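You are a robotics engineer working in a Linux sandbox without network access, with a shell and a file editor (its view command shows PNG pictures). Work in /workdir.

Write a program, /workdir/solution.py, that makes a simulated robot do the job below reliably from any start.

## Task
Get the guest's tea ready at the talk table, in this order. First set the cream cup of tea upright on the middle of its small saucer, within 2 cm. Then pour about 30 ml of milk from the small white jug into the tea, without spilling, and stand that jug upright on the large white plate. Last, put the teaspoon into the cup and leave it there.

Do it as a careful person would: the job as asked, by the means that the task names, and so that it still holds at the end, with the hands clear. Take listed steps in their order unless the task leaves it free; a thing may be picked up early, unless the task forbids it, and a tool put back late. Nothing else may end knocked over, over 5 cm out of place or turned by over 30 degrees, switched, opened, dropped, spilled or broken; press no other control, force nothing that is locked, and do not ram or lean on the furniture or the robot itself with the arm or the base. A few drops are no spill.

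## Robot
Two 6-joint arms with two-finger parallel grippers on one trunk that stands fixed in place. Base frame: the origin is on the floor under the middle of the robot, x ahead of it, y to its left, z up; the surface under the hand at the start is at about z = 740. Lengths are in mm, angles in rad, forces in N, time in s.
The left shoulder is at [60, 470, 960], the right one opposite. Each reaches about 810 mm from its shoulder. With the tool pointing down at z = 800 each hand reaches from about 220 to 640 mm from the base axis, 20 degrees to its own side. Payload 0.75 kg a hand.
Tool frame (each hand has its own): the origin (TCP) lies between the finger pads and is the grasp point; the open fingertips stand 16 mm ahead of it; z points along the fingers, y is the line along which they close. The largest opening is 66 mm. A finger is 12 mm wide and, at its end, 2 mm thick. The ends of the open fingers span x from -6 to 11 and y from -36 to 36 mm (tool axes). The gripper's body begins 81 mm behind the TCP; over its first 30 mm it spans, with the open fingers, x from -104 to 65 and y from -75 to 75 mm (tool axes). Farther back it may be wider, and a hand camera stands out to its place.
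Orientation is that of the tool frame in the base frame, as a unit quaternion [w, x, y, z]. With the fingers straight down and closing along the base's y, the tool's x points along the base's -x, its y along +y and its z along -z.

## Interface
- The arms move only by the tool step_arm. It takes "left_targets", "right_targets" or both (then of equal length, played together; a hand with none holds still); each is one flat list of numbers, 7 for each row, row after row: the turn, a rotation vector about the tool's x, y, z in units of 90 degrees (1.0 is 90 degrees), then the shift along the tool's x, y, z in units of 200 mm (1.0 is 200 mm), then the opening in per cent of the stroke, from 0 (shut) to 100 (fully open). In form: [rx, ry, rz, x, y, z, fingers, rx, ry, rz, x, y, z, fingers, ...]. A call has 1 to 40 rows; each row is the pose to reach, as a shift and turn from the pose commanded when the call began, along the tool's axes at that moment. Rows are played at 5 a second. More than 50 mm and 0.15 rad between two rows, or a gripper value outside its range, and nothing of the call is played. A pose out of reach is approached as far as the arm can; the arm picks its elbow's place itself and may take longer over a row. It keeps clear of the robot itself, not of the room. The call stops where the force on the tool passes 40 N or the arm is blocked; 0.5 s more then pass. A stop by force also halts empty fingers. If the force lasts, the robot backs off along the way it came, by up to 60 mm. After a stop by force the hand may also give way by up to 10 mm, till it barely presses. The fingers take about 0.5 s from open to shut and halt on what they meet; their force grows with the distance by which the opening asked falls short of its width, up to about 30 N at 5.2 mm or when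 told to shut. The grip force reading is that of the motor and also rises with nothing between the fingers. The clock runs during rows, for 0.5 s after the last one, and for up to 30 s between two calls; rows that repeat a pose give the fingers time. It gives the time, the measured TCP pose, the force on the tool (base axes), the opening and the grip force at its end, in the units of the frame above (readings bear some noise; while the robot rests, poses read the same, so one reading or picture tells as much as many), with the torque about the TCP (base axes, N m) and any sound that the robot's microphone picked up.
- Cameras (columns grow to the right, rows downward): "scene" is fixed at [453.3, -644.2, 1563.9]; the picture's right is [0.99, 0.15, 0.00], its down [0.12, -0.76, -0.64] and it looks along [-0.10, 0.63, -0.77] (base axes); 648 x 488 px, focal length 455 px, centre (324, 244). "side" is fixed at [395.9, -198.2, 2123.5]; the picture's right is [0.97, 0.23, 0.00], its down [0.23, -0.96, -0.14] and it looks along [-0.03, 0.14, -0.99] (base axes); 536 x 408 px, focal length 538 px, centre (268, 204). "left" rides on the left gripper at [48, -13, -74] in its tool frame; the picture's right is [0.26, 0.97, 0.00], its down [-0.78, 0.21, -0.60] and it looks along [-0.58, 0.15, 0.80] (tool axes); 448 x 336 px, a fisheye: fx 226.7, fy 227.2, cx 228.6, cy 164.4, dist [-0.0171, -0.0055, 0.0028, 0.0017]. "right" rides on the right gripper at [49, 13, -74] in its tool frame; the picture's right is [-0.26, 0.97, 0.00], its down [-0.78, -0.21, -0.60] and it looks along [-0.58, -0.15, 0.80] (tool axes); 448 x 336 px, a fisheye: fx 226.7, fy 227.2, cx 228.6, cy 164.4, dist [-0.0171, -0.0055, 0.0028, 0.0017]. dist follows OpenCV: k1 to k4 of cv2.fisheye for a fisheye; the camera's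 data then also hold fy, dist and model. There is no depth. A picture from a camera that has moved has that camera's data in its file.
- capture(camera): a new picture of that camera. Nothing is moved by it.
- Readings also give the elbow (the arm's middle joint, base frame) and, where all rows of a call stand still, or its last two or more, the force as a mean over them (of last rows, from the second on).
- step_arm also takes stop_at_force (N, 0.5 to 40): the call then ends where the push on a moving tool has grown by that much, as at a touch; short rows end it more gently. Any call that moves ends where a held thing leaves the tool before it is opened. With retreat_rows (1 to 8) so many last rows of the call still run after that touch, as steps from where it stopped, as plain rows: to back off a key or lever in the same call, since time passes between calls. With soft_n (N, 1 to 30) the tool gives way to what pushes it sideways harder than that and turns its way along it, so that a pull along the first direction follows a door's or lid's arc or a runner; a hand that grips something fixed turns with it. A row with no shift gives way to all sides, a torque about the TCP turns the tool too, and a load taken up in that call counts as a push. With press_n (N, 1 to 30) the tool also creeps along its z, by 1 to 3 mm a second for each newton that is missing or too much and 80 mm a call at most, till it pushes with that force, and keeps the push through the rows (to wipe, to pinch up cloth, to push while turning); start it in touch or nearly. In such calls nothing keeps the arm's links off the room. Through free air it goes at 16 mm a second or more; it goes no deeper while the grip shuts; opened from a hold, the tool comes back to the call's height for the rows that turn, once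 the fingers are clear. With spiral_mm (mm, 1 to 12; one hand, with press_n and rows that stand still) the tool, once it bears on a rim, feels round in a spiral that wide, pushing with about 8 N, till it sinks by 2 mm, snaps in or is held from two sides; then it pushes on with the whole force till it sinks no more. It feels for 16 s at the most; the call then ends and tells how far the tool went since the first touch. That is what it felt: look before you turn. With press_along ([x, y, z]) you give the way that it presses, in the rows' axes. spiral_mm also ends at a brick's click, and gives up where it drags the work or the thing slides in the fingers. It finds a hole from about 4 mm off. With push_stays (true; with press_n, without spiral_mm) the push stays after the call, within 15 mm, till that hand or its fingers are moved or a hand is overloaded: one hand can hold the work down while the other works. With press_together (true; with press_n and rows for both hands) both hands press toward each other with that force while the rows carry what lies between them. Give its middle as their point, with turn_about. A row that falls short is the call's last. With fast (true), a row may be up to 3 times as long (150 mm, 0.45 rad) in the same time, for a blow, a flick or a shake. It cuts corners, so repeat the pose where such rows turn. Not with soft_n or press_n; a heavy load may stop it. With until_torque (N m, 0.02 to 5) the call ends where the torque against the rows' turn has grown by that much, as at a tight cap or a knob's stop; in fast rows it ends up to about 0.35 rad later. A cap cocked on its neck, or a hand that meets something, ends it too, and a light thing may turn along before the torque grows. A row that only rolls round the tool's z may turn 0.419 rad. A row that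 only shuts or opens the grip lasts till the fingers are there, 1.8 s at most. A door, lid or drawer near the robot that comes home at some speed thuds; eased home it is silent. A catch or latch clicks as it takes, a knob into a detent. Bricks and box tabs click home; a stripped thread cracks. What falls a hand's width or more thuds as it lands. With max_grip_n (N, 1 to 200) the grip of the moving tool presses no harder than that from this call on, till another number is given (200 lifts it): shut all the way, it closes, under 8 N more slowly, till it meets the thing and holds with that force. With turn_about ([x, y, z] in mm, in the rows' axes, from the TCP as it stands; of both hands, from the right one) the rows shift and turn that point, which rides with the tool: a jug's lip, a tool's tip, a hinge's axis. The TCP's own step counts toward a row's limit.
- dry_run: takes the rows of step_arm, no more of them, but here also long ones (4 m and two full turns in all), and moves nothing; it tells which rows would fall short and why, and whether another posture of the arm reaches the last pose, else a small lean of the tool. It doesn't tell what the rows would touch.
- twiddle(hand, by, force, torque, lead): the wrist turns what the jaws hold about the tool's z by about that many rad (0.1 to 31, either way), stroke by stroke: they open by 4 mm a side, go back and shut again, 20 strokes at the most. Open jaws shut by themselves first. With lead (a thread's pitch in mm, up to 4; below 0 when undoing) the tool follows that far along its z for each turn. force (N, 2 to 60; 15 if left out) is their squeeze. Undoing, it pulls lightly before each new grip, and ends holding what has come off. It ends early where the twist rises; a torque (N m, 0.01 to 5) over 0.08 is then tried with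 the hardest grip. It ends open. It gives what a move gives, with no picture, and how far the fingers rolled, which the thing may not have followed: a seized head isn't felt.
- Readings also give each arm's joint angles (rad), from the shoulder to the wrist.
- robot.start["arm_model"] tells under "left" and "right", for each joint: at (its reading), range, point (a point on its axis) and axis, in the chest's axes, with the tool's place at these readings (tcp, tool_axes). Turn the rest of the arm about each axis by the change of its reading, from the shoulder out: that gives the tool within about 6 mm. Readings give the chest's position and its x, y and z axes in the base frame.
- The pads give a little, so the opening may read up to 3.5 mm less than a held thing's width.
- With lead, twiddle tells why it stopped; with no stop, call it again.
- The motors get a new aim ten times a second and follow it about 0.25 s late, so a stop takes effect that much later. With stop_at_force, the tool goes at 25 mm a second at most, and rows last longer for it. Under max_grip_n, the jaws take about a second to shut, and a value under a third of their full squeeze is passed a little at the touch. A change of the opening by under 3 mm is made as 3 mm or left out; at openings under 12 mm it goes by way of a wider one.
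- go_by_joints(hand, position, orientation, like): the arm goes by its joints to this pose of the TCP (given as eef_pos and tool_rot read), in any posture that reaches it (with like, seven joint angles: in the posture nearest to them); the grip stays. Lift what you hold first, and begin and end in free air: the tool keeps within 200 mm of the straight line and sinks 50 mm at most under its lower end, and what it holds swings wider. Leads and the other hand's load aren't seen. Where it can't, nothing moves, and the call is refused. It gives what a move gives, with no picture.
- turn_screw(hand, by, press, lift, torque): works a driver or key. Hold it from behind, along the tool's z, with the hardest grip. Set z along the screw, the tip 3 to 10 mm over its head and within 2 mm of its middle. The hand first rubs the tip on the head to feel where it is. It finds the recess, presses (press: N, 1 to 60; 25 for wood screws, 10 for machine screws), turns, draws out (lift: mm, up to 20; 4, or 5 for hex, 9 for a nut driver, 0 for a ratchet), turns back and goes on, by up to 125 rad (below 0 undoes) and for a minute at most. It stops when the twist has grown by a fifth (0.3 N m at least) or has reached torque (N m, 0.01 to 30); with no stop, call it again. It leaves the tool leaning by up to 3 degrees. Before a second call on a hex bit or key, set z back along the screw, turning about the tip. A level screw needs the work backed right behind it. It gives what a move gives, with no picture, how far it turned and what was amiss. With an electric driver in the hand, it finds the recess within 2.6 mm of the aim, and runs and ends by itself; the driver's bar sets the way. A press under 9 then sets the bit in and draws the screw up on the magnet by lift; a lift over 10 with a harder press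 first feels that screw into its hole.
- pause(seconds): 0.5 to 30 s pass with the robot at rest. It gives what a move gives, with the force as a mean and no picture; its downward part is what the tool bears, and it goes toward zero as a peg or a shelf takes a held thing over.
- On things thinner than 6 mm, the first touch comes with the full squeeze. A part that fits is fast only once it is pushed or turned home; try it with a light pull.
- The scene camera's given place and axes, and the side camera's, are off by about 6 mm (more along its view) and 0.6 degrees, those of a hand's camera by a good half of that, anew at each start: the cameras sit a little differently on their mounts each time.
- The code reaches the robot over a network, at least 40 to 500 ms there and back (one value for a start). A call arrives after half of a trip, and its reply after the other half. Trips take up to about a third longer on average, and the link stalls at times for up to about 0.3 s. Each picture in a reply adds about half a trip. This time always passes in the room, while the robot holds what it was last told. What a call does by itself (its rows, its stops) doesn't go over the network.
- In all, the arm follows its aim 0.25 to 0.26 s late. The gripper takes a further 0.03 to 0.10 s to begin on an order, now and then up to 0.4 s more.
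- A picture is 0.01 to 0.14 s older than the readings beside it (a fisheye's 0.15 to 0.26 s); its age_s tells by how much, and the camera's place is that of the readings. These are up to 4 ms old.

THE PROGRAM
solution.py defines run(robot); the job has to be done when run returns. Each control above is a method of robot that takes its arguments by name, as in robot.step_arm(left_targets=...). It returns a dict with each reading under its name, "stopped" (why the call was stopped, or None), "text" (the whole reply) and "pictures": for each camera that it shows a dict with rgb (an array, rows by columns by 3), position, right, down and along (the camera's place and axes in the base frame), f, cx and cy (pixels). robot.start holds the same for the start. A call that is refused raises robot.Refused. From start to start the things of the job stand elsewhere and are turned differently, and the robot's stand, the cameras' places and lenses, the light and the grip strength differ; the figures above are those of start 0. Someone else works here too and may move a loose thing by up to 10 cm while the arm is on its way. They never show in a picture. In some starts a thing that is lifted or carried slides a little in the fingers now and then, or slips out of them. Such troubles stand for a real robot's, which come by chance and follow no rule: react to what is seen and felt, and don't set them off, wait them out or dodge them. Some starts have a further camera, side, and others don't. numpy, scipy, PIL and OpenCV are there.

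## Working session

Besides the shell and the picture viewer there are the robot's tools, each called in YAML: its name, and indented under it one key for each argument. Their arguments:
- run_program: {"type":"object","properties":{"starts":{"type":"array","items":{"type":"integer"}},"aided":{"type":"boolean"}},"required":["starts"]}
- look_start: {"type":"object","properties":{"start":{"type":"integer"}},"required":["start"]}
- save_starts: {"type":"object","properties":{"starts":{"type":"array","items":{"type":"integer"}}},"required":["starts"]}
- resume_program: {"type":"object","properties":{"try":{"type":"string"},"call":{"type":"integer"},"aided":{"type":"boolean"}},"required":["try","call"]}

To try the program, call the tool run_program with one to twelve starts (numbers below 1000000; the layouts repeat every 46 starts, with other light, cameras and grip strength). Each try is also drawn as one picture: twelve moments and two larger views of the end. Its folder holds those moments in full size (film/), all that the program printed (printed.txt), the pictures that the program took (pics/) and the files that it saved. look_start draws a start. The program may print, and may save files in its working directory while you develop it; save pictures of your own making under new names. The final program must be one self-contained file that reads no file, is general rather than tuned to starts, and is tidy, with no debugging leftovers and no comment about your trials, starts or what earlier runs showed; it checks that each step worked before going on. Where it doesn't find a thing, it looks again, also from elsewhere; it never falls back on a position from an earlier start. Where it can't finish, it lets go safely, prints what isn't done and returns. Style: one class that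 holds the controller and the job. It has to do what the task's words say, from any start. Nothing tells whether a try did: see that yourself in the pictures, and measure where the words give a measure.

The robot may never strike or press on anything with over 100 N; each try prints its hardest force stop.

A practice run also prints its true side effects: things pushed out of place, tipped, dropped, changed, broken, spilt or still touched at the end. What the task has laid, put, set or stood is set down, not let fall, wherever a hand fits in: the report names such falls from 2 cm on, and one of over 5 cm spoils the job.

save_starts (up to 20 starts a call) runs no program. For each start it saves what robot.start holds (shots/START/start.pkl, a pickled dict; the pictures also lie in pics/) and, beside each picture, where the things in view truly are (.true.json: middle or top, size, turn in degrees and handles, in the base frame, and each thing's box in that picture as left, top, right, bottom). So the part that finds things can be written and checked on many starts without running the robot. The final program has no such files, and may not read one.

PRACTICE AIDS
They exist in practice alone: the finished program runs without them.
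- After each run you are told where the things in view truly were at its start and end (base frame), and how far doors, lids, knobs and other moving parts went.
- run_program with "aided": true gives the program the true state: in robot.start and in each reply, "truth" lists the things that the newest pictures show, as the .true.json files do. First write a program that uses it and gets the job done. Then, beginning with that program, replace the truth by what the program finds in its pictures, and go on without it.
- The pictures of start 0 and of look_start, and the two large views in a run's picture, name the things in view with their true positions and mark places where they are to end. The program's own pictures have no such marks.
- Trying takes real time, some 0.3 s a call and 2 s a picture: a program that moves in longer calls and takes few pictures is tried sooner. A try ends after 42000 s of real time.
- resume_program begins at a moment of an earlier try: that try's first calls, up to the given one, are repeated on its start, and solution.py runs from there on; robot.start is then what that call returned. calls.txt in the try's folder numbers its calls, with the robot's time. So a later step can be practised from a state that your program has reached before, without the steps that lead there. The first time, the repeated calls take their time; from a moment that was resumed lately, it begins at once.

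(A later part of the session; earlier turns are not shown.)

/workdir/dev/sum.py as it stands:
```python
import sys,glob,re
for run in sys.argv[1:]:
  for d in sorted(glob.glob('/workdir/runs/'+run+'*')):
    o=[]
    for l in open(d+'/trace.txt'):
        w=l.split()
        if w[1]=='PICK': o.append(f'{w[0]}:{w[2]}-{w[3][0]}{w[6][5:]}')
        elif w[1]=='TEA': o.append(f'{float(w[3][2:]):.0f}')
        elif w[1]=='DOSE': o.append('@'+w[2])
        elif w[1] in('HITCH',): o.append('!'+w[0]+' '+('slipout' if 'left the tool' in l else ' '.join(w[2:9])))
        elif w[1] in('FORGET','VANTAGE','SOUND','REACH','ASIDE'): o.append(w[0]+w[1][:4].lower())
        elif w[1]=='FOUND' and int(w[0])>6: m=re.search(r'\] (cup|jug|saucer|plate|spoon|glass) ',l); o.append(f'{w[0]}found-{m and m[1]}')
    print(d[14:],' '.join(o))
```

run_program:
  starts: [2,3,5,6,8,10,11,13,14,26]
  aided: true

```text
start 2: the program ran to its end; ended at 356 s after 143 calls; force stops 13, the hardest at 40 N; side effects: milk jug is still touched; picture: runs/026_start2/film.png
truly, at the start (base frame, mm): tea cup middle [538.0, 163.0, 777.0], turned -90.0 degrees; saucer middle [442.0, 17.0, 751.0], turned -8.0 degrees; milk jug middle [573.0, -169.0, 790.0], turned 154.0 degrees; side plate middle [381.0, -258.0, 750.0], turned 0.0 degrees; teaspoon middle [286.0, -3.0, 747.0], turned -75.0 degrees; dove colour leaf middle [486.0, 338.0, 742.0], turned to 0.0 degrees (shut 0.0, open 360.0); mist colour leaf middle [500.0, 328.0, 742.0], turned to 0.0 degrees (shut 0.0, open 360.0); paper colour leaf middle [474.0, 351.0, 743.0], turned to 0.0 degrees (shut 0.0, open 360.0); salt colour leaf middle [516.0, 323.0, 742.0], turned to 0.0 degrees (shut 0.0, open 360.0); cool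 whites fan deck cover middle [467.0, 368.0, 743.0], turned to 0.0 degrees (shut 0.0, open 360.0); mixed whites fan deck cover middle [357.0, 415.0, 747.0], turned to 0.0 degrees (shut 0.0, open 360.0); salt colour leaf middle [357.0, 414.0, 747.0], turned to 0.0 degrees (shut 0.0, open 360.0); snow colour leaf middle [357.0, 414.0, 746.0], turned to 0.0 degrees (shut 0.0, open 360.0); chalk colour leaf middle [357.0, 414.0, 744.0], turned to 0.0 degrees (shut 0.0, open 360.0); cool whites fan deck middle [467.0, 368.0, 743.0], turned -165.0 degrees; almond colour leaf middle [357.0, 414.0, 743.0], turned to 0.0 degrees (shut 0.0, open 360.0)
truly, at the end (base frame, mm): tea cup middle [444.0, -3.0, 782.0], turned -69.0 degrees; saucer middle [442.0, 17.0, 751.0], turned -8.0 degrees; milk jug middle [449.0, 101.0, 843.0], turned 99.0 degrees; side plate middle [381.0, -258.0, 750.0], turned 0.0 degrees; teaspoon middle [286.0, -3.0, 747.0], turned -75.0 degrees; linen colour leaf middle [329.0, 543.0, 742.0], turned to -0.0 degrees (shut 0.0, open 360.0); oat milk colour leaf middle [322.0, 526.0, 741.0], turned to -0.0 degrees (shut 0.0, open 360.0); butter colour leaf middle [342.0, 558.0, 742.0], turned to -0.0 degrees (shut 0.0, open 360.0); ivory colour leaf middle [320.0, 507.0, 741.0], turned to -0.0 degrees (shut 0.0, open 360.0); almond colour leaf middle [361.0, 569.0, 742.0], turned to -0.0 degrees (shut 0.0, open 360.0); salt colour leaf middle [516.0, 323.0, 742.0], turned to 0.0 degrees (shut 0.0, open 360.0); mist colour leaf middle [500.0, 328.0, 742.0], turned to 0.0 degrees (shut 0.0, open 360.0); cloud colour leaf middle [534.0, 322.0, 741.0], turned to 0.0 degrees (shut 0.0, open 360.0); dove colour leaf middle [486.0, 338.0, 742.0], turned to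 0.0 degrees (shut 0.0, open 360.0); shell colour leaf middle [383.0, 573.0, 742.0], turned to -0.0 degrees (shut 0.0, open 360.0); frost colour leaf middle [550.0, 326.0, 741.0], turned to -0.0 degrees (shut 0.0, open 360.0)
truly, parts that move: dove colour leaf turns from 0 (shut) to 360 (open) degrees: 0 at the start, 0 to 0 on the way, 0 at the end; mist colour leaf turns from 0 (shut) to 360 (open) degrees: 0 at the start, 0 to 0 on the way, 0 at the end; paper colour leaf turns from 0 (shut) to 360 (open) degrees: 0 at the start, 0 to 0 on the way, 0 at the end; salt colour leaf turns from 0 (shut) to 360 (open) degrees: 0 at the start, 0 to 0 on the way, 0 at the end; cool whites fan deck cover turns from 0 (shut) to 360 (open) degrees: 0 at the start, 0 to 0 on the way, 0 at the end; mixed whites fan deck cover turns from 0 (shut) to 360 (open) degrees: 0 at the start, 0 to 0 on the way, 0 at the end; salt colour leaf turns from 0 (shut) to 360 (open) degrees: 0 at the start, 0 to 0 on the way, 0 at the end; snow colour leaf turns from 0 (shut) to 360 (open) degrees: 0 at the start, 0 to 0 on the way, -0 at the end
HITCH 129 the right arm stopped: stopped in row 3 (right hand): the force on the tool passed its limit at 40 N (the readings are from after the stop); the commanded pose is now the measured one
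HITCH 132 the right arm stopped: stopped in row 4 (right hand): the force on the tool passed its limit at 40 N (the readings are from after the stop); the commanded pose is now the measured one
HITCH 138 the right arm stopped: stopped in row 6 (right hand): the force on the tool passed its limit at 40 N (the readings are from after the stop); the commanded pose is now the measured one
Not done, as the right arm stopped: stopped in row 6 (right hand): the force on the tool passed its limit at 40 N (the readings are from after the stop); the commanded pose is now the measured one: pour 30 ml of milk into the tea; stand the jug on the plate; put the spoon into the cup; leave all in its place.
poured 0.0 real 688s cpu 101s

start 3: the program ran to its end; ended at 593 s after 254 calls; force stops 0; side effects: none; picture: runs/026_start3/film.png
truly, at the start (base frame, mm): tea cup middle [408.0, 197.0, 777.0], turned -90.0 degrees; saucer middle [503.0, -10.0, 751.0], turned -94.0 degrees; milk jug middle [577.0, -299.0, 790.0], turned 18.0 degrees; side plate middle [338.0, -232.0, 750.0], turned -177.0 degrees; teaspoon middle [341.0, -2.0, 747.0], turned 7.0 degrees; tall glass middle [696.0, -136.0, 815.0], turned -90.0 degrees; dove colour leaf middle [486.0, 338.0, 742.0], turned to 0.0 degrees (shut 0.0, open 360.0); paper colour leaf middle [474.0, 351.0, 743.0], turned to 0.0 degrees (shut 0.0, open 360.0); mixed whites fan deck cover middle [357.0, 415.0, 747.0], turned to 0.0 degrees (shut 0.0, open 360.0); salt colour leaf middle [357.0, 415.0, 747.0], turned to 0.0 degrees (shut 0.0, open 360.0); mist colour leaf middle [500.0, 328.0, 742.0], turned to 0.0 degrees (shut 0.0, open 360.0); snow colour leaf middle [357.0, 415.0, 746.0], turned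 to 0.0 degrees (shut 0.0, open 360.0); chalk colour leaf middle [357.0, 415.0, 744.0], turned to 0.0 degrees (shut 0.0, open 360.0); almond colour leaf middle [357.0, 415.0, 743.0], turned to 0.0 degrees (shut 0.0, open 360.0); cool whites fan deck cover middle [467.0, 368.0, 743.0], turned to 0.0 degrees (shut 0.0, open 360.0); oat milk colour leaf middle [357.0, 415.0, 742.0], turned to 0.0 degrees (shut 0.0, open 360.0)
truly, at the end (base frame, mm): tea cup middle [491.0, -19.0, 782.0], turned -152.0 degrees; saucer middle [503.0, -10.0, 751.0], turned -94.0 degrees; milk jug middle [353.0, -222.0, 796.0], turned 29.0 degrees; side plate middle [338.0, -232.0, 750.0], turned -177.0 degrees; teaspoon middle [510.0, 15.0, 805.0], turned -104.0 degrees; flyer middle [323.0, -563.0, 760.0], its own corners [[272.0, -457.0, 760.0], [269.0, -667.0, 760.0], [374.0, -669.0, 760.0], [377.0, -459.0, 760.0]], 100% lying open; flyer middle [335.0, -566.0, 760.0], its own corners [[280.0, -462.0, 760.0], [285.0, -672.0, 760.0], [390.0, -670.0, 760.0], [385.0, -460.0, 760.0]], 100% lying open; banded flyer bundle middle [317.0, -562.0, 750.0], turned -89.0 degrees; paint pot lid middle [511.0, -681.0, 969.0], turned -96.0 degrees; paint pot lid middle [463.0, -757.0, 969.0], turned -110.0 degrees; oat milk colour leaf middle [322.0, 526.0, 741.0], turned to -0.0 degrees (shut 0.0, open 360.0); linen colour leaf middle [329.0, 543.0, 742.0], turned to -0.0 degrees (shut 0.0, open 360.0); ivory colour leaf middle [320.0, 507.0, 741.0], turned to -0.0 degrees (shut 0.0, open 360.0); butter colour leaf middle [342.0, 558.0, 742.0], turned to -0.0 degrees (shut 0.0, open 360.0); paint pot middle [511.0, -681.0, 937.0], turned -96.0 degrees; almond colour leaf middle [361.0, 569.0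, 742.0], turned to -0.0 degrees (shut 0.0, open 360.0)
truly, parts that move: dove colour leaf turns from 0 (shut) to 360 (open) degrees: 0 at the start, 0 to 0 on the way, 0 at the end; paper colour leaf turns from 0 (shut) to 360 (open) degrees: 0 at the start, 0 to 0 on the way, 0 at the end; mixed whites fan deck cover turns from 0 (shut) to 360 (open) degrees: 0 at the start, 0 to 0 on the way, 0 at the end; salt colour leaf turns from 0 (shut) to 360 (open) degrees: 0 at the start, 0 to 0 on the way, 0 at the end; mist colour leaf turns from 0 (shut) to 360 (open) degrees: 0 at the start, 0 to 0 on the way, 0 at the end; snow colour leaf turns from 0 (shut) to 360 (open) degrees: 0 at the start, 0 to 0 on the way, 0 at the end; chalk colour leaf turns from 0 (shut) to 360 (open) degrees: 0 at the start, 0 to 0 on the way, 0 at the end; almond colour leaf turns from 0 (shut) to 360 (open) degrees: 0 at the start, 0 to 0 on the way, -0 at the end
poured 33.0 real 1921s cpu 101s

start 5: the program did not end by itself; ended at 0 s after 0 calls; force stops 0; side effects: none; picture: runs/026_start5/film.png
truly, at the start (base frame, mm): tea cup middle [382.0, 139.0, 777.0], turned -90.0 degrees; saucer middle [549.0, -27.0, 751.0], turned 80.0 degrees; milk jug middle [622.0, -188.0, 790.0], turned 109.0 degrees; side plate middle [404.0, -262.0, 750.0], turned -160.0 degrees; teaspoon middle [349.0, -40.0, 747.0], turned -121.0 degrees; mixed whites fan deck cover middle [407.0, 415.0, 747.0], turned to 0.0 degrees (shut 0.0, open 360.0); salt colour leaf middle [407.0, 415.0, 747.0], turned to 0.0 degrees (shut 0.0, open 360.0); snow colour leaf middle [407.0, 415.0, 746.0], turned to 0.0 degrees (shut 0.0, open 360.0); almond colour leaf middle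 [407.0, 415.0, 743.0], turned to 0.0 degrees (shut 0.0, open 360.0); oat milk colour leaf middle [407.0, 415.0, 742.0], turned to 0.0 degrees (shut 0.0, open 360.0); mixed whites fan deck middle [407.0, 415.0, 745.0], turned -180.0 degrees; paper colour leaf middle [524.0, 351.0, 743.0], turned to 0.0 degrees (shut 0.0, open 360.0); dove colour leaf middle [536.0, 338.0, 742.0], turned to 0.0 degrees (shut 0.0, open 360.0); cool whites fan deck cover middle [517.0, 368.0, 743.0], turned to 0.0 degrees (shut 0.0, open 360.0)
truly, at the end (base frame, mm): tea cup middle [382.0, 139.0, 777.0], turned -90.0 degrees; saucer middle [549.0, -27.0, 751.0], turned 80.0 degrees; milk jug middle [622.0, -188.0, 790.0], turned 109.0 degrees; side plate middle [404.0, -262.0, 750.0], turned -160.0 degrees; teaspoon middle [349.0, -40.0, 747.0], turned -121.0 degrees; mixed whites fan deck cover middle [407.0, 415.0, 747.0], turned to 0.0 degrees (shut 0.0, open 360.0); salt colour leaf middle [407.0, 415.0, 747.0], turned to 0.0 degrees (shut 0.0, open 360.0); snow colour leaf middle [407.0, 415.0, 746.0], turned to 0.0 degrees (shut 0.0, open 360.0); almond colour leaf middle [407.0, 415.0, 743.0], turned to 0.0 degrees (shut 0.0, open 360.0); oat milk colour leaf middle [407.0, 415.0, 742.0], turned to 0.0 degrees (shut 0.0, open 360.0); mixed whites fan deck middle [407.0, 415.0, 745.0], turned -180.0 degrees; paper colour leaf middle [524.0, 351.0, 743.0], turned to 0.0 degrees (shut 0.0, open 360.0); dove colour leaf middle [536.0, 338.0, 742.0], turned to 0.0 degrees (shut 0.0, open 360.0); cool whites fan deck cover middle [517.0, 368.0, 743.0], turned to 0.0 degrees (shut 0.0, open 360.0)
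truly, parts that move: mixed whites fan deck cover turns from 0 (shut) to 360 (open) degrees: 0 at the start, 0 to 0 on the way, 0 at the end; salt colour leaf turns from 0 (shut) to 360 (open) degrees: 0 at the start, 0 to 0 on the way, 0 at the end; snow colour leaf turns from 0 (shut) to 360 (open) degrees: 0 at the start, 0 to 0 on the way, 0 at the end; almond colour leaf turns from 0 (shut) to 360 (open) degrees: 0 at the start, 0 to 0 on the way, 0 at the end; oat milk colour leaf turns from 0 (shut) to 360 (open) degrees: 0 at the start, 0 to 0 on the way, 0 at the end; paper colour leaf turns from 0 (shut) to 360 (open) degrees: 0 at the start, 0 to 0 on the way, 0 at the end; dove colour leaf turns from 0 (shut) to 360 (open) degrees: 0 at the start, 0 to 0 on the way, 0 at the end; cool whites fan deck cover turns from 0 (shut) to 360 (open) degrees: 0 at the start, 0 to 0 on the way, 0 at the end

start 6: the program did not end by itself; ended at 0 s after 0 calls; force stops 0; side effects: none; picture: runs/026_start6/film.png
truly, at the start (base frame, mm): tea cup middle [316.0, 108.0, 777.0], turned -90.0 degrees; saucer middle [517.0, -113.0, 751.0], turned -172.0 degrees; milk jug middle [592.0, -344.0, 790.0], turned 137.0 degrees; side plate middle [351.0, -342.0, 750.0], turned 125.0 degrees; teaspoon middle [342.0, -133.0, 747.0], turned -169.0 degrees; mixed whites fan deck cover middle [357.0, 365.0, 747.0], turned to 0.0 degrees (shut 0.0, open 360.0); salt colour leaf middle [357.0, 364.0, 747.0], turned to 0.0 degrees (shut 0.0, open 360.0); snow colour leaf middle [357.0, 364.0, 746.0], turned to 0.0 degrees (shut 0.0, open 360.0); chalk colour leaf middle [357.0, 364.0, 744.0], turned to 0.0 degrees (shut 0.0, open 360.0); almond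 colour leaf middle [357.0, 364.0, 743.0], turned to 0.0 degrees (shut 0.0, open 360.0); oat milk colour leaf middle [357.0, 364.0, 742.0], turned to 0.0 degrees (shut 0.0, open 360.0); mixed whites fan deck middle [357.0, 365.0, 745.0], turned 180.0 degrees; dove colour leaf middle [486.0, 288.0, 742.0], turned to 0.0 degrees (shut 0.0, open 360.0); paper colour leaf middle [474.0, 301.0, 743.0], turned to 0.0 degrees (shut 0.0, open 360.0); mist colour leaf middle [500.0, 278.0, 742.0], turned to 0.0 degrees (shut 0.0, open 360.0); cool whites fan deck cover middle [467.0, 318.0, 743.0], turned to 0.0 degrees (shut 0.0, open 360.0)
truly, at the end (base frame, mm): tea cup middle [316.0, 108.0, 777.0], turned -90.0 degrees; saucer middle [517.0, -113.0, 751.0], turned -172.0 degrees; milk jug middle [592.0, -344.0, 790.0], turned 137.0 degrees; side plate middle [351.0, -342.0, 750.0], turned 125.0 degrees; teaspoon middle [342.0, -133.0, 747.0], turned -169.0 degrees; mixed whites fan deck cover middle [357.0, 365.0, 747.0], turned to 0.0 degrees (shut 0.0, open 360.0); salt colour leaf middle [357.0, 364.0, 747.0], turned to 0.0 degrees (shut 0.0, open 360.0); snow colour leaf middle [357.0, 364.0, 746.0], turned to 0.0 degrees (shut 0.0, open 360.0); chalk colour leaf middle [357.0, 364.0, 744.0], turned to 0.0 degrees (shut 0.0, open 360.0); almond colour leaf middle [357.0, 364.0, 743.0], turned to 0.0 degrees (shut 0.0, open 360.0); oat milk colour leaf middle [357.0, 364.0, 742.0], turned to 0.0 degrees (shut 0.0, open 360.0); mixed whites fan deck middle [357.0, 365.0, 745.0], turned 180.0 degrees; dove colour leaf middle [486.0, 288.0, 742.0], turned to 0.0 degrees (shut 0.0, open 360.0); paper colour leaf middle [474.0, 301.0, 743.0], turned to 0.0 degrees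 (shut 0.0, open 360.0); mist colour leaf middle [500.0, 278.0, 742.0], turned to 0.0 degrees (shut 0.0, open 360.0); cool whites fan deck cover middle [467.0, 318.0, 743.0], turned to 0.0 degrees (shut 0.0, open 360.0)
truly, parts that move: mixed whites fan deck cover turns from 0 (shut) to 360 (open) degrees: 0 at the start, 0 to 0 on the way, 0 at the end; salt colour leaf turns from 0 (shut) to 360 (open) degrees: 0 at the start, 0 to 0 on the way, 0 at the end; snow colour leaf turns from 0 (shut) to 360 (open) degrees: 0 at the start, 0 to 0 on the way, 0 at the end; chalk colour leaf turns from 0 (shut) to 360 (open) degrees: 0 at the start, 0 to 0 on the way, 0 at the end; almond colour leaf turns from 0 (shut) to 360 (open) degrees: 0 at the start, 0 to 0 on the way, 0 at the end; oat milk colour leaf turns from 0 (shut) to 360 (open) degrees: 0 at the start, 0 to 0 on the way, 0 at the end; dove colour leaf turns from 0 (shut) to 360 (open) degrees: 0 at the start, 0 to 0 on the way, 0 at the end; paper colour leaf turns from 0 (shut) to 360 (open) degrees: 0 at the start, 0 to 0 on the way, 0 at the end

start 8: the program ran to its end; ended at 1002 s after 359 calls; force stops 0; side effects: none; picture: runs/026_start8/film.png
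truly, at the start (base frame, mm): tea cup middle [581.0, 96.0, 777.0], turned -90.0 degrees; saucer middle [517.0, -46.0, 751.0], turned -180.0 degrees; milk jug middle [637.0, -344.0, 790.0], turned 137.0 degrees; side plate middle [390.0, -316.0, 750.0], turned 81.0 degrees; teaspoon middle [368.0, -31.0, 747.0], turned -33.0 degrees; shell colour leaf middle [433.0, 523.0, 742.0], turned to -0.0 degrees (shut 0.0, open 360.0); almond colour leaf middle [411.0, 519.0, 742.0], turned to -0.0 degrees (shut 0.0, open 360.0); pearl colour leaf middle [456.0, 518.0, 743.0], turned to 0.0 degrees (shut 0.0, open 360.0); butter colour leaf middle [392.0, 508.0, 742.0], turned to -0.0 degrees (shut 0.0, open 360.0); chalk colour leaf middle [477.0, 504.0, 743.0], turned to 0.0 degrees (shut 0.0, open 360.0); linen colour leaf middle [379.0, 493.0, 742.0], turned to -0.0 degrees (shut 0.0, open 360.0); wool colour leaf middle [490.0, 483.0, 743.0], turned to 0.0 degrees (shut 0.0, open 360.0); oat milk colour leaf middle [372.0, 476.0, 741.0], turned to -0.0 degrees (shut 0.0, open 360.0); cream colour leaf middle [494.0, 459.0, 744.0], turned to 0.0 degrees (shut 0.0, open 360.0); ivory colour leaf middle [370.0, 457.0, 741.0], turned to -0.0 degrees (shut 0.0, open 360.0); warm whites fan deck cover middle [489.0, 436.0, 744.0], turned to 0.0 degrees (shut 0.0, open 360.0)
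truly, at the end (base frame, mm): tea cup middle [510.0, -60.0, 782.0], turned -132.0 degrees; saucer middle [517.0, -46.0, 751.0], turned -180.0 degrees; milk jug middle [410.0, -314.0, 796.0], turned -1.0 degrees; side plate middle [390.0, -316.0, 750.0], turned 81.0 degrees; teaspoon middle [526.0, -24.0, 804.0], turned -105.0 degrees; flyer middle [373.0, -613.0, 760.0], its own corners [[322.0, -507.0, 760.0], [319.0, -717.0, 760.0], [424.0, -719.0, 760.0], [427.0, -509.0, 760.0]], 100% lying open; flyer middle [385.0, -616.0, 760.0], its own corners [[330.0, -512.0, 760.0], [335.0, -722.0, 760.0], [440.0, -720.0, 760.0], [435.0, -510.0, 760.0]], 100% lying open; banded flyer bundle middle [367.0, -612.0, 750.0], turned -89.0 degrees; linen colour leaf middle [379.0, 493.0, 742.0], turned to -0.0 degrees (shut 0.0, open 360.0); oat milk colour leaf middle [372.0, 476.0, 741.0], turned to -0.0 degrees (shut 0.0, open 360.0); butter colour leaf middle [392.0, 508.0, 742.0], turned to -0.0 degrees (shut 0.0, open 360.0); ivory colour leaf middle [370.0, 457.0, 741.0], turned to -0.0 degrees (shut 0.0, open 360.0); almond colour leaf middle [411.0, 519.0, 742.0], turned to -0.0 degrees (shut 0.0, open 360.0); shell colour leaf middle [433.0, 523.0, 742.0], turned to -0.0 degrees (shut 0.0, open 360.0); pearl colour leaf middle [456.0, 518.0, 743.0], turned to 0.0 degrees (shut 0.0, open 360.0); paint pot lid middle [561.0, -731.0, 969.0], turned -96.0 degrees
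truly, parts that move: shell colour leaf turns from 0 (shut) to 360 (open) degrees: -0 at the start, -0 to -0 on the way, -0 at the end; almond colour leaf turns from 0 (shut) to 360 (open) degrees: -0 at the start, -0 to -0 on the way, -0 at the end; pearl colour leaf turns from 0 (shut) to 360 (open) degrees: 0 at the start, 0 to 0 on the way, 0 at the end; butter colour leaf turns from 0 (shut) to 360 (open) degrees: -0 at the start, -0 to -0 on the way, -0 at the end; chalk colour leaf turns from 0 (shut) to 360 (open) degrees: 0 at the start, 0 to 0 on the way, 0 at the end; linen colour leaf turns from 0 (shut) to 360 (open) degrees: -0 at the start, -0 to -0 on the way, -0 at the end; wool colour leaf turns from 0 (shut) to 360 (open) degrees: 0 at the start, 0 to 0 on the way, 0 at the end; oat milk colour leaf turns from 0 (shut) to 360 (open) degrees: -0 at the start, -0 to -0 on the way, -0 at the end
HITCH 140 the jug slid in the fingers
HITCH 145 the right arm stopped: stopped in row 20 (right hand): the held thing left the tool; the commanded pose is now the measured one
HITCH 299 the right arm stopped: stopped in row 8 (right hand): the held thing left the tool; the commanded pose is now the measured one
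poured 30.4 real 2585s cpu 160s

start 10: the program did not end by itself; ended at 42 s after 2 calls; force stops 0; side effects: none; picture: runs/026_start10/film.png
truly, at the start (base frame, mm): tea cup middle [324.0, 176.0, 777.0], turned -90.0 degrees; saucer middle [573.0, 25.0, 751.0], turned 10.0 degrees; milk jug middle [514.0, -312.0, 790.0], turned -90.0 degrees; side plate middle [340.0, -283.0, 750.0], turned 164.0 degrees; teaspoon middle [325.0, -60.0, 747.0], turned 104.0 degrees; dove colour leaf middle [486.0, 338.0, 742.0], turned to 0.0 degrees (shut 0.0, open 360.0); mist colour leaf middle [500.0, 328.0, 742.0], turned to 0.0 degrees (shut 0.0, open 360.0); paper colour leaf middle [474.0, 351.0, 743.0], turned to 0.0 degrees (shut 0.0, open 360.0); salt colour leaf middle [516.0, 323.0, 742.0], turned to 0.0 degrees (shut 0.0, open 360.0); cool whites fan deck cover middle [467.0, 368.0, 743.0], turned to 0.0 degrees (shut 0.0, open 360.0); cool whites fan deck middle [467.0, 368.0, 743.0], turned -165.0 degrees; salt colour leaf middle [357.0, 414.0, 747.0], turned to 0.0 degrees (shut 0.0, open 360.0); mixed whites fan deck cover middle [357.0, 415.0, 747.0], turned to 0.0 degrees (shut 0.0, open 360.0); snow colour leaf middle [357.0, 414.0, 746.0], turned to 0.0 degrees (shut 0.0, open 360.0); chalk colour leaf middle [357.0, 414.0, 744.0], turned to 0.0 degrees (shut 0.0, open 360.0); cloud colour leaf middle [534.0, 322.0, 741.0], turned to 0.0 degrees (shut 0.0, open 360.0)
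truly, at the end (base frame, mm): tea cup middle [324.0, 176.0, 777.0], turned -90.0 degrees; saucer middle [573.0, 25.0, 751.0], turned 10.0 degrees; milk jug middle [514.0, -312.0, 790.0], turned -90.0 degrees; side plate middle [340.0, -283.0, 750.0], turned 164.0 degrees; teaspoon middle [325.0, -60.0, 747.0], turned 104.0 degrees; flyer middle [323.0, -563.0, 760.0], its own corners [[272.0, -457.0, 760.0], [269.0, -667.0, 760.0], [374.0, -669.0, 760.0], [377.0, -459.0, 760.0]], 100% lying open; flyer middle [335.0, -566.0, 760.0], its own corners [[280.0, -462.0, 760.0], [285.0, -672.0, 760.0], [390.0, -670.0, 760.0], [385.0, -460.0, 760.0]], 100% lying open; banded flyer bundle middle [317.0, -562.0, 750.0], turned -90.0 degrees; paint pot lid middle [511.0, -681.0, 969.0], turned -96.0 degrees; oat milk colour leaf middle [322.0, 526.0, 741.0], turned to -0.0 degrees (shut 0.0, open 360.0); linen colour leaf middle [329.0, 543.0, 742.0], turned to -0.0 degrees (shut 0.0, open 360.0); paint pot lid middle [463.0, -757.0, 969.0], turned -110.0 degrees; ivory colour leaf middle [320.0, 507.0, 741.0], turned to -0.0 degrees (shut 0.0, open 360.0); butter colour leaf middle [342.0, 558.0, 742.0], turned to -0.0 degrees (shut 0.0, open 360.0); paint pot middle [511.0, -681.0, 937.0], turned -96.0 degrees; almond colour leaf middle [361.0, 569.0, 742.0], turned to -0.0 degrees (shut 0.0, open 360.0)
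truly, parts that move: dove colour leaf turns from 0 (shut) to 360 (open) degrees: 0 at the start, 0 to 0 on the way, 0 at the end; mist colour leaf turns from 0 (shut) to 360 (open) degrees: 0 at the start, 0 to 0 on the way, 0 at the end; paper colour leaf turns from 0 (shut) to 360 (open) degrees: 0 at the start, 0 to 0 on the way, 0 at the end; salt colour leaf turns from 0 (shut) to 360 (open) degrees: 0 at the start, 0 to 0 on the way, 0 at the end; cool whites fan deck cover turns from 0 (shut) to 360 (open) degrees: 0 at the start, 0 to 0 on the way, 0 at the end; salt colour leaf turns from 0 (shut) to 360 (open) degrees: 0 at the start, 0 to 0 on the way, 0 at the end; mixed whites fan deck cover turns from 0 (shut) to 360 (open) degrees: 0 at the start, 0 to 0 on the way, 0 at the end; snow colour leaf turns from 0 (shut) to 360 (open) degrees: 0 at the start, 0 to 0 on the way, 0 at the end

start 11: the program ran to its end; ended at 962 s after 378 calls; force stops 0; side effects: none; picture: runs/026_start11/film.png
truly, at the start (base frame, mm): tea cup middle [419.0, 164.0, 777.0], turned -90.0 degrees; saucer middle [436.0, 5.0, 751.0], turned -26.0 degrees; milk jug middle [587.0, -13.0, 790.0], turned 81.0 degrees; side plate middle [377.0, -253.0, 750.0], turned -176.0 degrees; teaspoon middle [288.0, -30.0, 747.0], turned -93.0 degrees; tall glass middle [696.0, -86.0, 815.0], turned -90.0 degrees; dove colour leaf middle [486.0, 388.0, 742.0], turned to 0.0 degrees (shut 0.0, open 360.0); mist colour leaf middle [500.0, 378.0, 742.0], turned to 0.0 degrees (shut 0.0, open 360.0); paper colour leaf middle [474.0, 401.0, 743.0], turned to 0.0 degrees (shut 0.0, open 360.0); salt colour leaf middle [516.0, 373.0, 742.0], turned to 0.0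 degrees (shut 0.0, open 360.0); cool whites fan deck cover middle [467.0, 418.0, 743.0], turned to 0.0 degrees (shut 0.0, open 360.0); mixed whites fan deck cover middle [357.0, 465.0, 747.0], turned to 0.0 degrees (shut 0.0, open 360.0); cool whites fan deck middle [467.0, 418.0, 743.0], turned -165.0 degrees
truly, at the end (base frame, mm): tea cup middle [440.0, -11.0, 782.0], turned -74.0 degrees; saucer middle [436.0, 5.0, 751.0], turned -26.0 degrees; milk jug middle [382.0, -234.0, 796.0], turned 75.0 degrees; side plate middle [377.0, -253.0, 750.0], turned -176.0 degrees; teaspoon middle [466.0, -6.0, 808.0], turned 162.0 degrees; paint pot lid middle [463.0, -707.0, 969.0], turned -110.0 degrees; paint pot lid middle [511.0, -631.0, 969.0], turned -96.0 degrees; paint pot middle [463.0, -707.0, 937.0], turned -110.0 degrees; flyer middle [323.0, -513.0, 760.0], its own corners [[272.0, -407.0, 760.0], [269.0, -617.0, 760.0], [374.0, -619.0, 760.0], [377.0, -409.0, 760.0]], 100% lying open; flyer middle [335.0, -516.0, 760.0], its own corners [[280.0, -412.0, 760.0], [285.0, -622.0, 760.0], [390.0, -620.0, 760.0], [385.0, -410.0, 760.0]], 100% lying open; paint pot middle [511.0, -631.0, 937.0], turned -96.0 degrees; banded flyer bundle middle [317.0, -512.0, 750.0], turned -89.0 degrees; paint pot lid middle [486.0, -672.0, 889.0], turned -109.0 degrees; ivory colour leaf middle [320.0, 557.0, 741.0], turned to -0.0 degrees (shut 0.0, open 360.0); oat milk colour leaf middle [322.0, 576.0, 741.0], turned to -0.0 degrees (shut 0.0, open 360.0); paint pot lid middle [440.0, -743.0, 889.0], turned -98.0 degrees
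truly, parts that move: dove colour leaf turns from 0 (shut) to 360 (open) degrees: 0 at the start, 0 to 0 on the way, 0 at the end; mist colour leaf turns from 0 (shut) to 360 (open) degrees: 0 at the start, 0 to 0 on the way, 0 at the end; paper colour leaf turns from 0 (shut) to 360 (open) degrees: 0 at the start, 0 to 0 on the way, 0 at the end; salt colour leaf turns from 0 (shut) to 360 (open) degrees: 0 at the start, 0 to 0 on the way, 0 at the end; cool whites fan deck cover turns from 0 (shut) to 360 (open) degrees: 0 at the start, 0 to 0 on the way, 0 at the end; mixed whites fan deck cover turns from 0 (shut) to 360 (open) degrees: 0 at the start, 0 to 0 on the way, 0 at the end; ivory colour leaf turns from 0 (shut) to 360 (open) degrees: -0 at the start, -0 to -0 on the way, -0 at the end; oat milk colour leaf turns from 0 (shut) to 360 (open) degrees: -0 at the start, -0 to -0 on the way, -0 at the end
HITCH 153 the way is out of the right arm's reach
poured 31.3 real 2760s cpu 174s

start 13: the program ran to its end; ended at 703 s after 245 calls; force stops 0; side effects: milk jug tipped; spilled 39 ml or g; something was spilt; picture: runs/026_start13/film.png
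truly, at the start (base frame, mm): tea cup middle [553.0, 195.0, 777.0], turned -90.0 degrees; saucer middle [552.0, 21.0, 751.0], turned 54.0 degrees; milk jug middle [617.0, -278.0, 790.0], turned -78.0 degrees; side plate middle [416.0, -237.0, 750.0], turned 154.0 degrees; teaspoon middle [353.0, 141.0, 747.0], turned 112.0 degrees; dove colour leaf middle [536.0, 388.0, 742.0], turned to 0.0 degrees (shut 0.0, open 360.0); mist colour leaf middle [550.0, 378.0, 742.0], turned to 0.0 degrees (shut 0.0, open 360.0); paper colour leaf middle [525.0, 401.0, 743.0], turned to 0.0 degrees (shut 0.0, open 360.0); salt colour leaf middle [566.0, 373.0, 742.0], turned to 0.0 degrees (shut 0.0, open 360.0); cool whites fan deck cover middle [517.0, 418.0, 743.0], turned to 0.0 degrees (shut 0.0, open 360.0); cool whites fan deck middle [517.0, 418.0, 743.0], turned -165.0 degrees; mixed whites fan deck cover middle [407.0, 465.0, 747.0], turned to 0.0 degrees (shut 0.0, open 360.0); salt colour leaf middle [407.0, 464.0, 747.0], turned to 0.0 degrees (shut 0.0, open 360.0); snow colour leaf middle [407.0, 464.0, 746.0], turned to 0.0 degrees (shut 0.0, open 360.0); chalk colour leaf middle [407.0, 464.0, 744.0], turned to 0.0 degrees (shut 0.0, open 360.0); almond colour leaf middle [407.0, 464.0, 743.0], turned to 0.0 degrees (shut 0.0, open 360.0)
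truly, at the end (base frame, mm): tea cup middle [542.0, 13.0, 782.0], turned -154.0 degrees; saucer middle [552.0, 21.0, 751.0], turned 54.0 degrees; milk jug middle [391.0, -94.0, 770.0], turned 41.0 degrees; side plate middle [416.0, -237.0, 750.0], turned 153.0 degrees; teaspoon middle [353.0, 141.0, 747.0], turned 112.0 degrees; flyer middle [373.0, -513.0, 760.0], its own corners [[322.0, -407.0, 760.0], [319.0, -617.0, 760.0], [424.0, -619.0, 760.0], [427.0, -409.0, 760.0]], 100% lying open; flyer middle [385.0, -516.0, 760.0], its own corners [[330.0, -412.0, 760.0], [335.0, -622.0, 760.0], [440.0, -620.0, 760.0], [435.0, -410.0, 760.0]], 100% lying open; paint pot lid middle [513.0, -707.0, 969.0], turned -110.0 degrees; banded flyer bundle middle [367.0, -512.0, 750.0], turned -90.0 degrees; ivory colour leaf middle [370.0, 557.0, 741.0], turned to -0.0 degrees (shut 0.0, open 360.0); oat milk colour leaf middle [372.0, 576.0, 741.0], turned to -0.0 degrees (shut 0.0, open 360.0); linen colour leaf middle [379.0, 593.0, 742.0], turned to -0.0 degrees (shut 0.0, open 360.0); paint pot middle [513.0, -707.0, 937.0], turned -110.0 degrees; butter colour leaf middle [392.0, 608.0, 742.0], turned to -0.0 degrees (shut 0.0, open 360.0); paint pot lid middle [561.0, -631.0, 969.0], turned -96.0 degrees; paint pot lid middle [490.0, -743.0, 889.0], turned -98.0 degrees
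truly, parts that move: dove colour leaf turns from 0 (shut) to 360 (open) degrees: 0 at the start, 0 to 0 on the way, 0 at the end; mist colour leaf turns from 0 (shut) to 360 (open) degrees: 0 at the start, 0 to 0 on the way, 0 at the end; paper colour leaf turns from 0 (shut) to 360 (open) degrees: 0 at the start, 0 to 0 on the way, 0 at the end; salt colour leaf turns from 0 (shut) to 360 (open) degrees: 0 at the start, 0 to 0 on the way, 0 at the end; cool whites fan deck cover turns from 0 (shut) to 360 (open) degrees: 0 at the start, 0 to 0 on the way, 0 at the end; mixed whites fan deck cover turns from 0 (shut) to 360 (open) degrees: 0 at the start, 0 to 0 on the way, 0 at the end; salt colour leaf turns from 0 (shut) to 360 (open) degrees: 0 at the start, 0 to 0 on the way, 0 at the end; snow colour leaf turns from 0 (shut) to 360 (open) degrees: 0 at the start, 0 to 0 on the way, 0 at the end
Not done, as the jug was not found: pour 30 ml of milk into the tea; stand the jug on the plate; put the spoon into the cup; leave all in its place.
poured 0.0 real 4088s cpu 199s

start 14: the program ran to its end; ended at 579 s after 238 calls; force stops 0; side effects: none; picture: runs/026_start14/film.png
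truly, at the start (base frame, mm): tea cup middle [327.0, 105.0, 777.0], turned -90.0 degrees; saucer middle [468.0, -115.0, 751.0], turned -109.0 degrees; milk jug middle [597.0, -297.0, 790.0], turned -88.0 degrees; side plate middle [377.0, -313.0, 750.0], turned 179.0 degrees; teaspoon middle [346.0, -100.0, 747.0], turned 98.0 degrees; dove colour leaf middle [486.0, 288.0, 742.0], turned to 0.0 degrees (shut 0.0, open 360.0); paper colour leaf middle [474.0, 301.0, 743.0], turned to 0.0 degrees (shut 0.0, open 360.0); mist colour leaf middle [500.0, 278.0, 742.0], turned to 0.0 degrees (shut 0.0, open 360.0); mixed whites fan deck cover middle [357.0, 365.0, 747.0], turned to 0.0 degrees (shut 0.0, open 360.0); salt colour leaf middle [357.0, 365.0, 747.0], turned to 0.0 degrees (shut 0.0, open 360.0); snow colour leaf middle [357.0, 365.0, 746.0], turned to 0.0 degrees (shut 0.0, open 360.0); chalk colour leaf middle [357.0, 365.0, 744.0], turned to 0.0 degrees (shut 0.0, open 360.0); almond colour leaf middle [357.0, 365.0, 743.0], turned to 0.0 degrees (shut 0.0, open 360.0); oat milk colour leaf middle [357.0, 365.0, 742.0], turned to 0.0 degrees (shut 0.0, open 360.0); cool whites fan deck cover middle [467.0, 318.0, 743.0], turned to 0.0 degrees (shut 0.0, open 360.0); salt colour leaf middle [516.0, 273.0, 742.0], turned to 0.0 degrees (shut 0.0, open 360.0)
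truly, at the end (base frame, mm): tea cup middle [472.0, -124.0, 782.0], turned -87.0 degrees; saucer middle [468.0, -115.0, 751.0], turned -109.0 degrees; milk jug middle [391.0, -322.0, 796.0], turned -45.0 degrees; side plate middle [377.0, -313.0, 750.0], turned 179.0 degrees; teaspoon middle [489.0, -112.0, 801.0], turned -174.0 degrees; flyer middle [323.0, -613.0, 760.0], its own corners [[272.0, -507.0, 760.0], [269.0, -717.0, 760.0], [374.0, -719.0, 760.0], [377.0, -509.0, 760.0]], 100% lying open; flyer middle [335.0, -616.0, 760.0], its own corners [[280.0, -512.0, 760.0], [285.0, -722.0, 760.0], [390.0, -720.0, 760.0], [385.0, -510.0, 760.0]], 100% lying open; banded flyer bundle middle [317.0, -612.0, 750.0], turned -89.0 degrees; linen colour leaf middle [329.0, 493.0, 742.0], turned to -0.0 degrees (shut 0.0, open 360.0); butter colour leaf middle [342.0, 508.0, 742.0], turned to -0.0 degrees (shut 0.0, open 360.0); oat milk colour leaf middle [322.0, 476.0, 741.0], turned to -0.0 degrees (shut 0.0, open 360.0); almond colour leaf middle [361.0, 519.0, 742.0], turned to -0.0 degrees (shut 0.0, open 360.0); ivory colour leaf middle [320.0, 457.0, 741.0], turned to -0.0 degrees (shut 0.0, open 360.0); shell colour leaf middle [383.0, 523.0, 742.0], turned to -0.0 degrees (shut 0.0, open 360.0); paint pot lid middle [511.0, -731.0, 969.0], turned -96.0 degrees; pearl colour leaf middle [406.0, 518.0, 743.0], turned to 0.0 degrees (shut 0.0, open 360.0)
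truly, parts that move: dove colour leaf turns from 0 (shut) to 360 (open) degrees: 0 at the start, 0 to 0 on the way, 0 at the end; paper colour leaf turns from 0 (shut) to 360 (open) degrees: 0 at the start, 0 to 0 on the way, 0 at the end; mist colour leaf turns from 0 (shut) to 360 (open) degrees: 0 at the start, 0 to 0 on the way, 0 at the end; mixed whites fan deck cover turns from 0 (shut) to 360 (open) degrees: 0 at the start, 0 to 0 on the way, 0 at the end; salt colour leaf turns from 0 (shut) to 360 (open) degrees: 0 at the start, 0 to 0 on the way, 0 at the end; snow colour leaf turns from 0 (shut) to 360 (open) degrees: 0 at the start, 0 to 0 on the way, -0 at the end; chalk colour leaf turns from 0 (shut) to 360 (open) degrees: 0 at the start, 0 to 0 on the way, 0 at the end; almond colour leaf turns from 0 (shut) to 360 (open) degrees: 0 at the start, 0 to 0 on the way, -0 at the end
HITCH 180 the spoon is not where it was seen
poured 37.0 real 1763s cpu 110s

start 26: the program did not end by itself; ended at 0 s after 0 calls; force stops 0; side effects: none; picture: runs/026_start26/film.png
truly, at the start (base frame, mm): tea cup middle [330.0, 141.0, 777.0], turned -90.0 degrees; saucer middle [553.0, 19.0, 751.0], turned -140.0 degrees; milk jug middle [588.0, -243.0, 790.0], turned -5.0 degrees; side plate middle [348.0, -284.0, 750.0], turned 123.0 degrees; teaspoon middle [292.0, -51.0, 747.0], turned -98.0 degrees; dove colour leaf middle [486.0, 338.0, 742.0], turned to 0.0 degrees (shut 0.0, open 360.0); mist colour leaf middle [500.0, 328.0, 742.0], turned to 0.0 degrees (shut 0.0, open 360.0); paper colour leaf middle [474.0, 351.0, 743.0], turned to 0.0 degrees (shut 0.0, open 360.0); salt colour leaf middle [516.0, 323.0, 742.0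], turned to 0.0 degrees (shut 0.0, open 360.0); cool whites fan deck cover middle [467.0, 368.0, 743.0], turned to 0.0 degrees (shut 0.0, open 360.0); cloud colour leaf middle [533.0, 322.0, 741.0], turned to 0.0 degrees (shut 0.0, open 360.0); cool whites fan deck middle [467.0, 368.0, 743.0], turned -165.0 degrees; salt colour leaf middle [357.0, 415.0, 747.0], turned to 0.0 degrees (shut 0.0, open 360.0); mixed whites fan deck cover middle [357.0, 415.0, 747.0], turned to 0.0 degrees (shut 0.0, open 360.0); snow colour leaf middle [357.0, 415.0, 746.0], turned to 0.0 degrees (shut 0.0, open 360.0); frost colour leaf middle [357.0, 416.0, 746.0], turned to 0.0 degrees (shut 0.0, open 360.0)
truly, at the end (base frame, mm): tea cup middle [330.0, 141.0, 777.0], turned -90.0 degrees; saucer middle [553.0, 19.0, 751.0], turned -140.0 degrees; milk jug middle [588.0, -243.0, 790.0], turned -5.0 degrees; side plate middle [348.0, -284.0, 750.0], turned 123.0 degrees; teaspoon middle [292.0, -51.0, 747.0], turned -98.0 degrees; dove colour leaf middle [486.0, 338.0, 742.0], turned to 0.0 degrees (shut 0.0, open 360.0); mist colour leaf middle [500.0, 328.0, 742.0], turned to 0.0 degrees (shut 0.0, open 360.0); paper colour leaf middle [474.0, 351.0, 743.0], turned to 0.0 degrees (shut 0.0, open 360.0); salt colour leaf middle [516.0, 323.0, 742.0], turned to 0.0 degrees (shut 0.0, open 360.0); cool whites fan deck cover middle [467.0, 368.0, 743.0], turned to 0.0 degrees (shut 0.0, open 360.0); cloud colour leaf middle [533.0, 322.0, 741.0], turned to 0.0 degrees (shut 0.0, open 360.0); cool whites fan deck middle [467.0, 368.0, 743.0], turned -165.0 degrees; salt colour leaf middle [357.0, 415.0, 747.0], turned to 0.0 degrees (shut 0.0, open 360.0); mixed whites fan deck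 cover middle [357.0, 415.0, 747.0], turned to 0.0 degrees (shut 0.0, open 360.0); snow colour leaf middle [357.0, 415.0, 746.0], turned to 0.0 degrees (shut 0.0, open 360.0); frost colour leaf middle [357.0, 416.0, 746.0], turned to 0.0 degrees (shut 0.0, open 360.0)
truly, parts that move: dove colour leaf turns from 0 (shut) to 360 (open) degrees: 0 at the start, 0 to 0 on the way, 0 at the end; mist colour leaf turns from 0 (shut) to 360 (open) degrees: 0 at the start, 0 to 0 on the way, 0 at the end; paper colour leaf turns from 0 (shut) to 360 (open) degrees: 0 at the start, 0 to 0 on the way, 0 at the end; salt colour leaf turns from 0 (shut) to 360 (open) degrees: 0 at the start, 0 to 0 on the way, 0 at the end; cool whites fan deck cover turns from 0 (shut) to 360 (open) degrees: 0 at the start, 0 to 0 on the way, 0 at the end; cloud colour leaf turns from 0 (shut) to 360 (open) degrees: 0 at the start, 0 to 0 on the way, 0 at the end; salt colour leaf turns from 0 (shut) to 360 (open) degrees: 0 at the start, 0 to 0 on the way, 0 at the end; mixed whites fan deck cover turns from 0 (shut) to 360 (open) degrees: 0 at the start, 0 to 0 on the way, 0 at the end
```

```bash
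cd /workdir; export OMP_NUM_THREADS=1; for s in 5 6 10 26; do echo == $s; ls -la runs/026_start$s | tail -n +4; cat runs/026_start$s/printed.txt | head; cat runs/026_start$s/trace.txt | cut -c1-150; cat runs/026_start$s/calls.txt; done; free -m; nproc; python dev/sum.py 026
```

```text
== 5
drwxr-xr-x  2 agent agent   4096 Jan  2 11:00 film
-rw-r--r--  1 agent agent 758710 Jan  1  1970 film.png
drwxr-xr-x  2 agent agent   4096 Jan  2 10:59 pics
-rw-r--r--  1 agent agent      0 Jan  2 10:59 printed.txt
-rw-r--r--  1 agent agent  89670 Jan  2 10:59 solution.py
-rw-r--r--  1 agent agent    463 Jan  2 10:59 trace.txt
0 FOUND ['scene'] [0.81] plate [ 403.8 -270.6  750. ] y-13 t0.0 | d[-0.2 -8.6  0. ] y-160 t0
0 FOUND ['scene'] [0.81] cup [378.7 130.3 776.5] y-90 t0.0 | d[-3.3 -8.7 -0.5] y-90 t0
0 FOUND ['scene'] [0.54] saucer [547.2 -33.6 750. ] y-8 t0.0 | d[-1.8 -6.6 -1. ] y80 t0
0 FOUND ['scene'] [0.78] jug [ 621.4 -193.   790. ] y110 t0.0 | d[-0.6 -5.   0. ] y109 t0
0 FOUND ['scene', 'side', 'left', 'right'] [0.87, 0.58, 0.0, 0.32] glass [ 745.3 -138.9  750. ] y-4 t0.0
== 6
drwxr-xr-x  2 agent agent   4096 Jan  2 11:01 film
-rw-r--r--  1 agent agent 794974 Jan  1  1970 film.png
drwxr-xr-x  2 agent agent   4096 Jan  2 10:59 pics
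-rw-r--r--  1 agent agent      0 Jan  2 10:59 printed.txt
-rw-r--r--  1 agent agent  89670 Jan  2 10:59 solution.py
-rw-r--r--  1 agent agent    472 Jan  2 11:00 trace.txt
0 FOUND ['scene'] [0.81] plate [ 340.8 -348.4  750. ] y-9 t0.0 | d[-10.2  -6.4   0. ] y125 t0
0 FOUND ['scene'] [0.83] cup [304.6 103.3 776.5] y-91 t0.0 | d[-11.4  -4.7  -0.5] y-90 t0
0 FOUND ['scene'] [0.62] saucer [ 507.9 -118.   750. ] y-8 t0.0 | d[-9.1 -5.  -1. ] y-172 t0
0 FOUND ['scene'] [0.73] jug [ 583.8 -349.2  790. ] y137 t0.0 | d[-8.2 -5.2  0. ] y137 t1
0 FOUND ['scene', 'side', 'left', 'right'] [0.75, 0.54, 0.0, 0.41] glass [ 689.2 -188.6  750. ] y-8 t0.0
== 10
-rw-r--r--  1 agent agent     36 Jan  1  1970 calls.txt
drwxr-xr-x  2 agent agent   4096 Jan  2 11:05 film
-rw-r--r--  1 agent agent 968807 Jan  1  1970 film.png
drwxr-xr-x  2 agent agent   4096 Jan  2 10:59 pics
-rw-r--r--  1 agent agent      0 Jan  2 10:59 printed.txt
-rw-r--r--  1 agent agent  89670 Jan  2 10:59 solution.py
-rw-r--r--  1 agent agent    591 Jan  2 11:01 trace.txt
0 FOUND ['scene'] [0.87] plate [ 350.2 -280.5  750. ] y-8 t0.0 | d[10.2  2.5 -0. ] y164 t0
0 FOUND ['scene'] [0.8] cup [332.3 177.9 776.5] y-90 t0.0 | d[ 8.3  1.9 -0.5] y-90 t0
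0 FOUND ['scene'] [0.68] saucer [582.   27.4 750. ] y-6 t0.0 | d[ 9.   2.4 -1. ] y10 t0
0 FOUND ['scene'] [0.66] jug [ 524.4 -310.4  790. ] y-89 t0.0 | d[10.4  1.6 -0. ] y-90 t0
0 FOUND ['scene', 'side', 'left', 'right'] [0.73, 0.7, 0.0, 0.33] glass [ 700.4 -136.3  750. ] y-10 t0.0
0 FOUND ['scene', 'side', 'left', 'right'] [0.79, 0.73, 0.8, 0.72] spoon [328.7 -59.6 747. ] y104 t0.0 | d[ 3.7  0.4 -0. ] y104 t0
1 36.4 s step_arm
2 42.3 s step_arm
== 26
drwxr-xr-x  2 agent agent   4096 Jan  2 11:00 film
-rw-r--r--  1 agent agent 802310 Jan  1  1970 film.png
drwxr-xr-x  2 agent agent   4096 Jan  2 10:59 pics
-rw-r--r--  1 agent agent      0 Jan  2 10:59 printed.txt
-rw-r--r--  1 agent agent  89670 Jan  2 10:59 solution.py
-rw-r--r--  1 agent agent    460 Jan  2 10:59 trace.txt
0 FOUND ['scene'] [0.82] plate [ 359.2 -281.7  750. ] y-8 t0.0 | d[11.2  2.3 -0. ] y123 t0
0 FOUND ['scene'] [0.74] cup [338.4 142.3 776.5] y-89 t0.0 | d[ 8.4  1.3 -0.5] y-90 t0
0 FOUND ['scene'] [0.6] saucer [562.1  21.5 750. ] y-6 t0.0 | d[ 9.1  2.5 -1. ] y-140 t0
0 FOUND ['scene'] [0.67] jug [ 598.  -240.6  790. ] y-6 t0.0 | d[10.   2.4  0. ] y-5 t0
0 FOUND ['scene', 'side', 'left', 'right'] [0.71, 0.73, 0.0, 0.49] glass [ 701.4 -135.2  750.1] y-9 t0.0
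               total        used        free      shared  buff/cache   available
Mem:            3987         280        3802          13          57        3707
Swap:              0           0           0
1
026_start10 
026_start11 4:cup-l70 53:jug-r50 0 1 11 24 29 !152 the way is out of the right 198:jug-r80 27 25 26 26 31 320:spoon-l80
026_start13 6:cup-l50 68vant 74:jug-r55 150vant 152forg 156found-jug 164vant 166forg 170found-jug 179vant 181forg 188vant 194found-jug 202vant 204forg 216vant 222found-jug 224vant 226forg 235vant
026_start14 4:cup-r50 52:jug-r70 0 0 -2 -1 17 37 167:spoon-r90 177found-spoon !179 the spoon is not where it was 185:spoon-r80
026_start2 4:cup-l70 61:jug-r80 0 !128 the right arm stopped: stopped in row !131 the right arm stopped: stopped in row !137 the right arm stopped: stopped in row
026_start26 
026_start3 4:cup-l50 61:jug-r70 0 1 1 6 27 33 201:spoon-r80
026_start5 
026_start6 
026_start8 4:cup-l50 65:jug-r60 114:jug-r70 !139 the jug slid in the fingers !144 slipout 151:jug-r70 188found-cup 0 2 2 2 21 30 255found-spoon 278:spoon-r90 !298 slipout 305:spoon-r90cat: runs/026_start5/calls.txt: No such file or directory
cat: runs/026_start6/calls.txt: No such file or directory
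cat: runs/026_start26/calls.txt: No such file or directory
```

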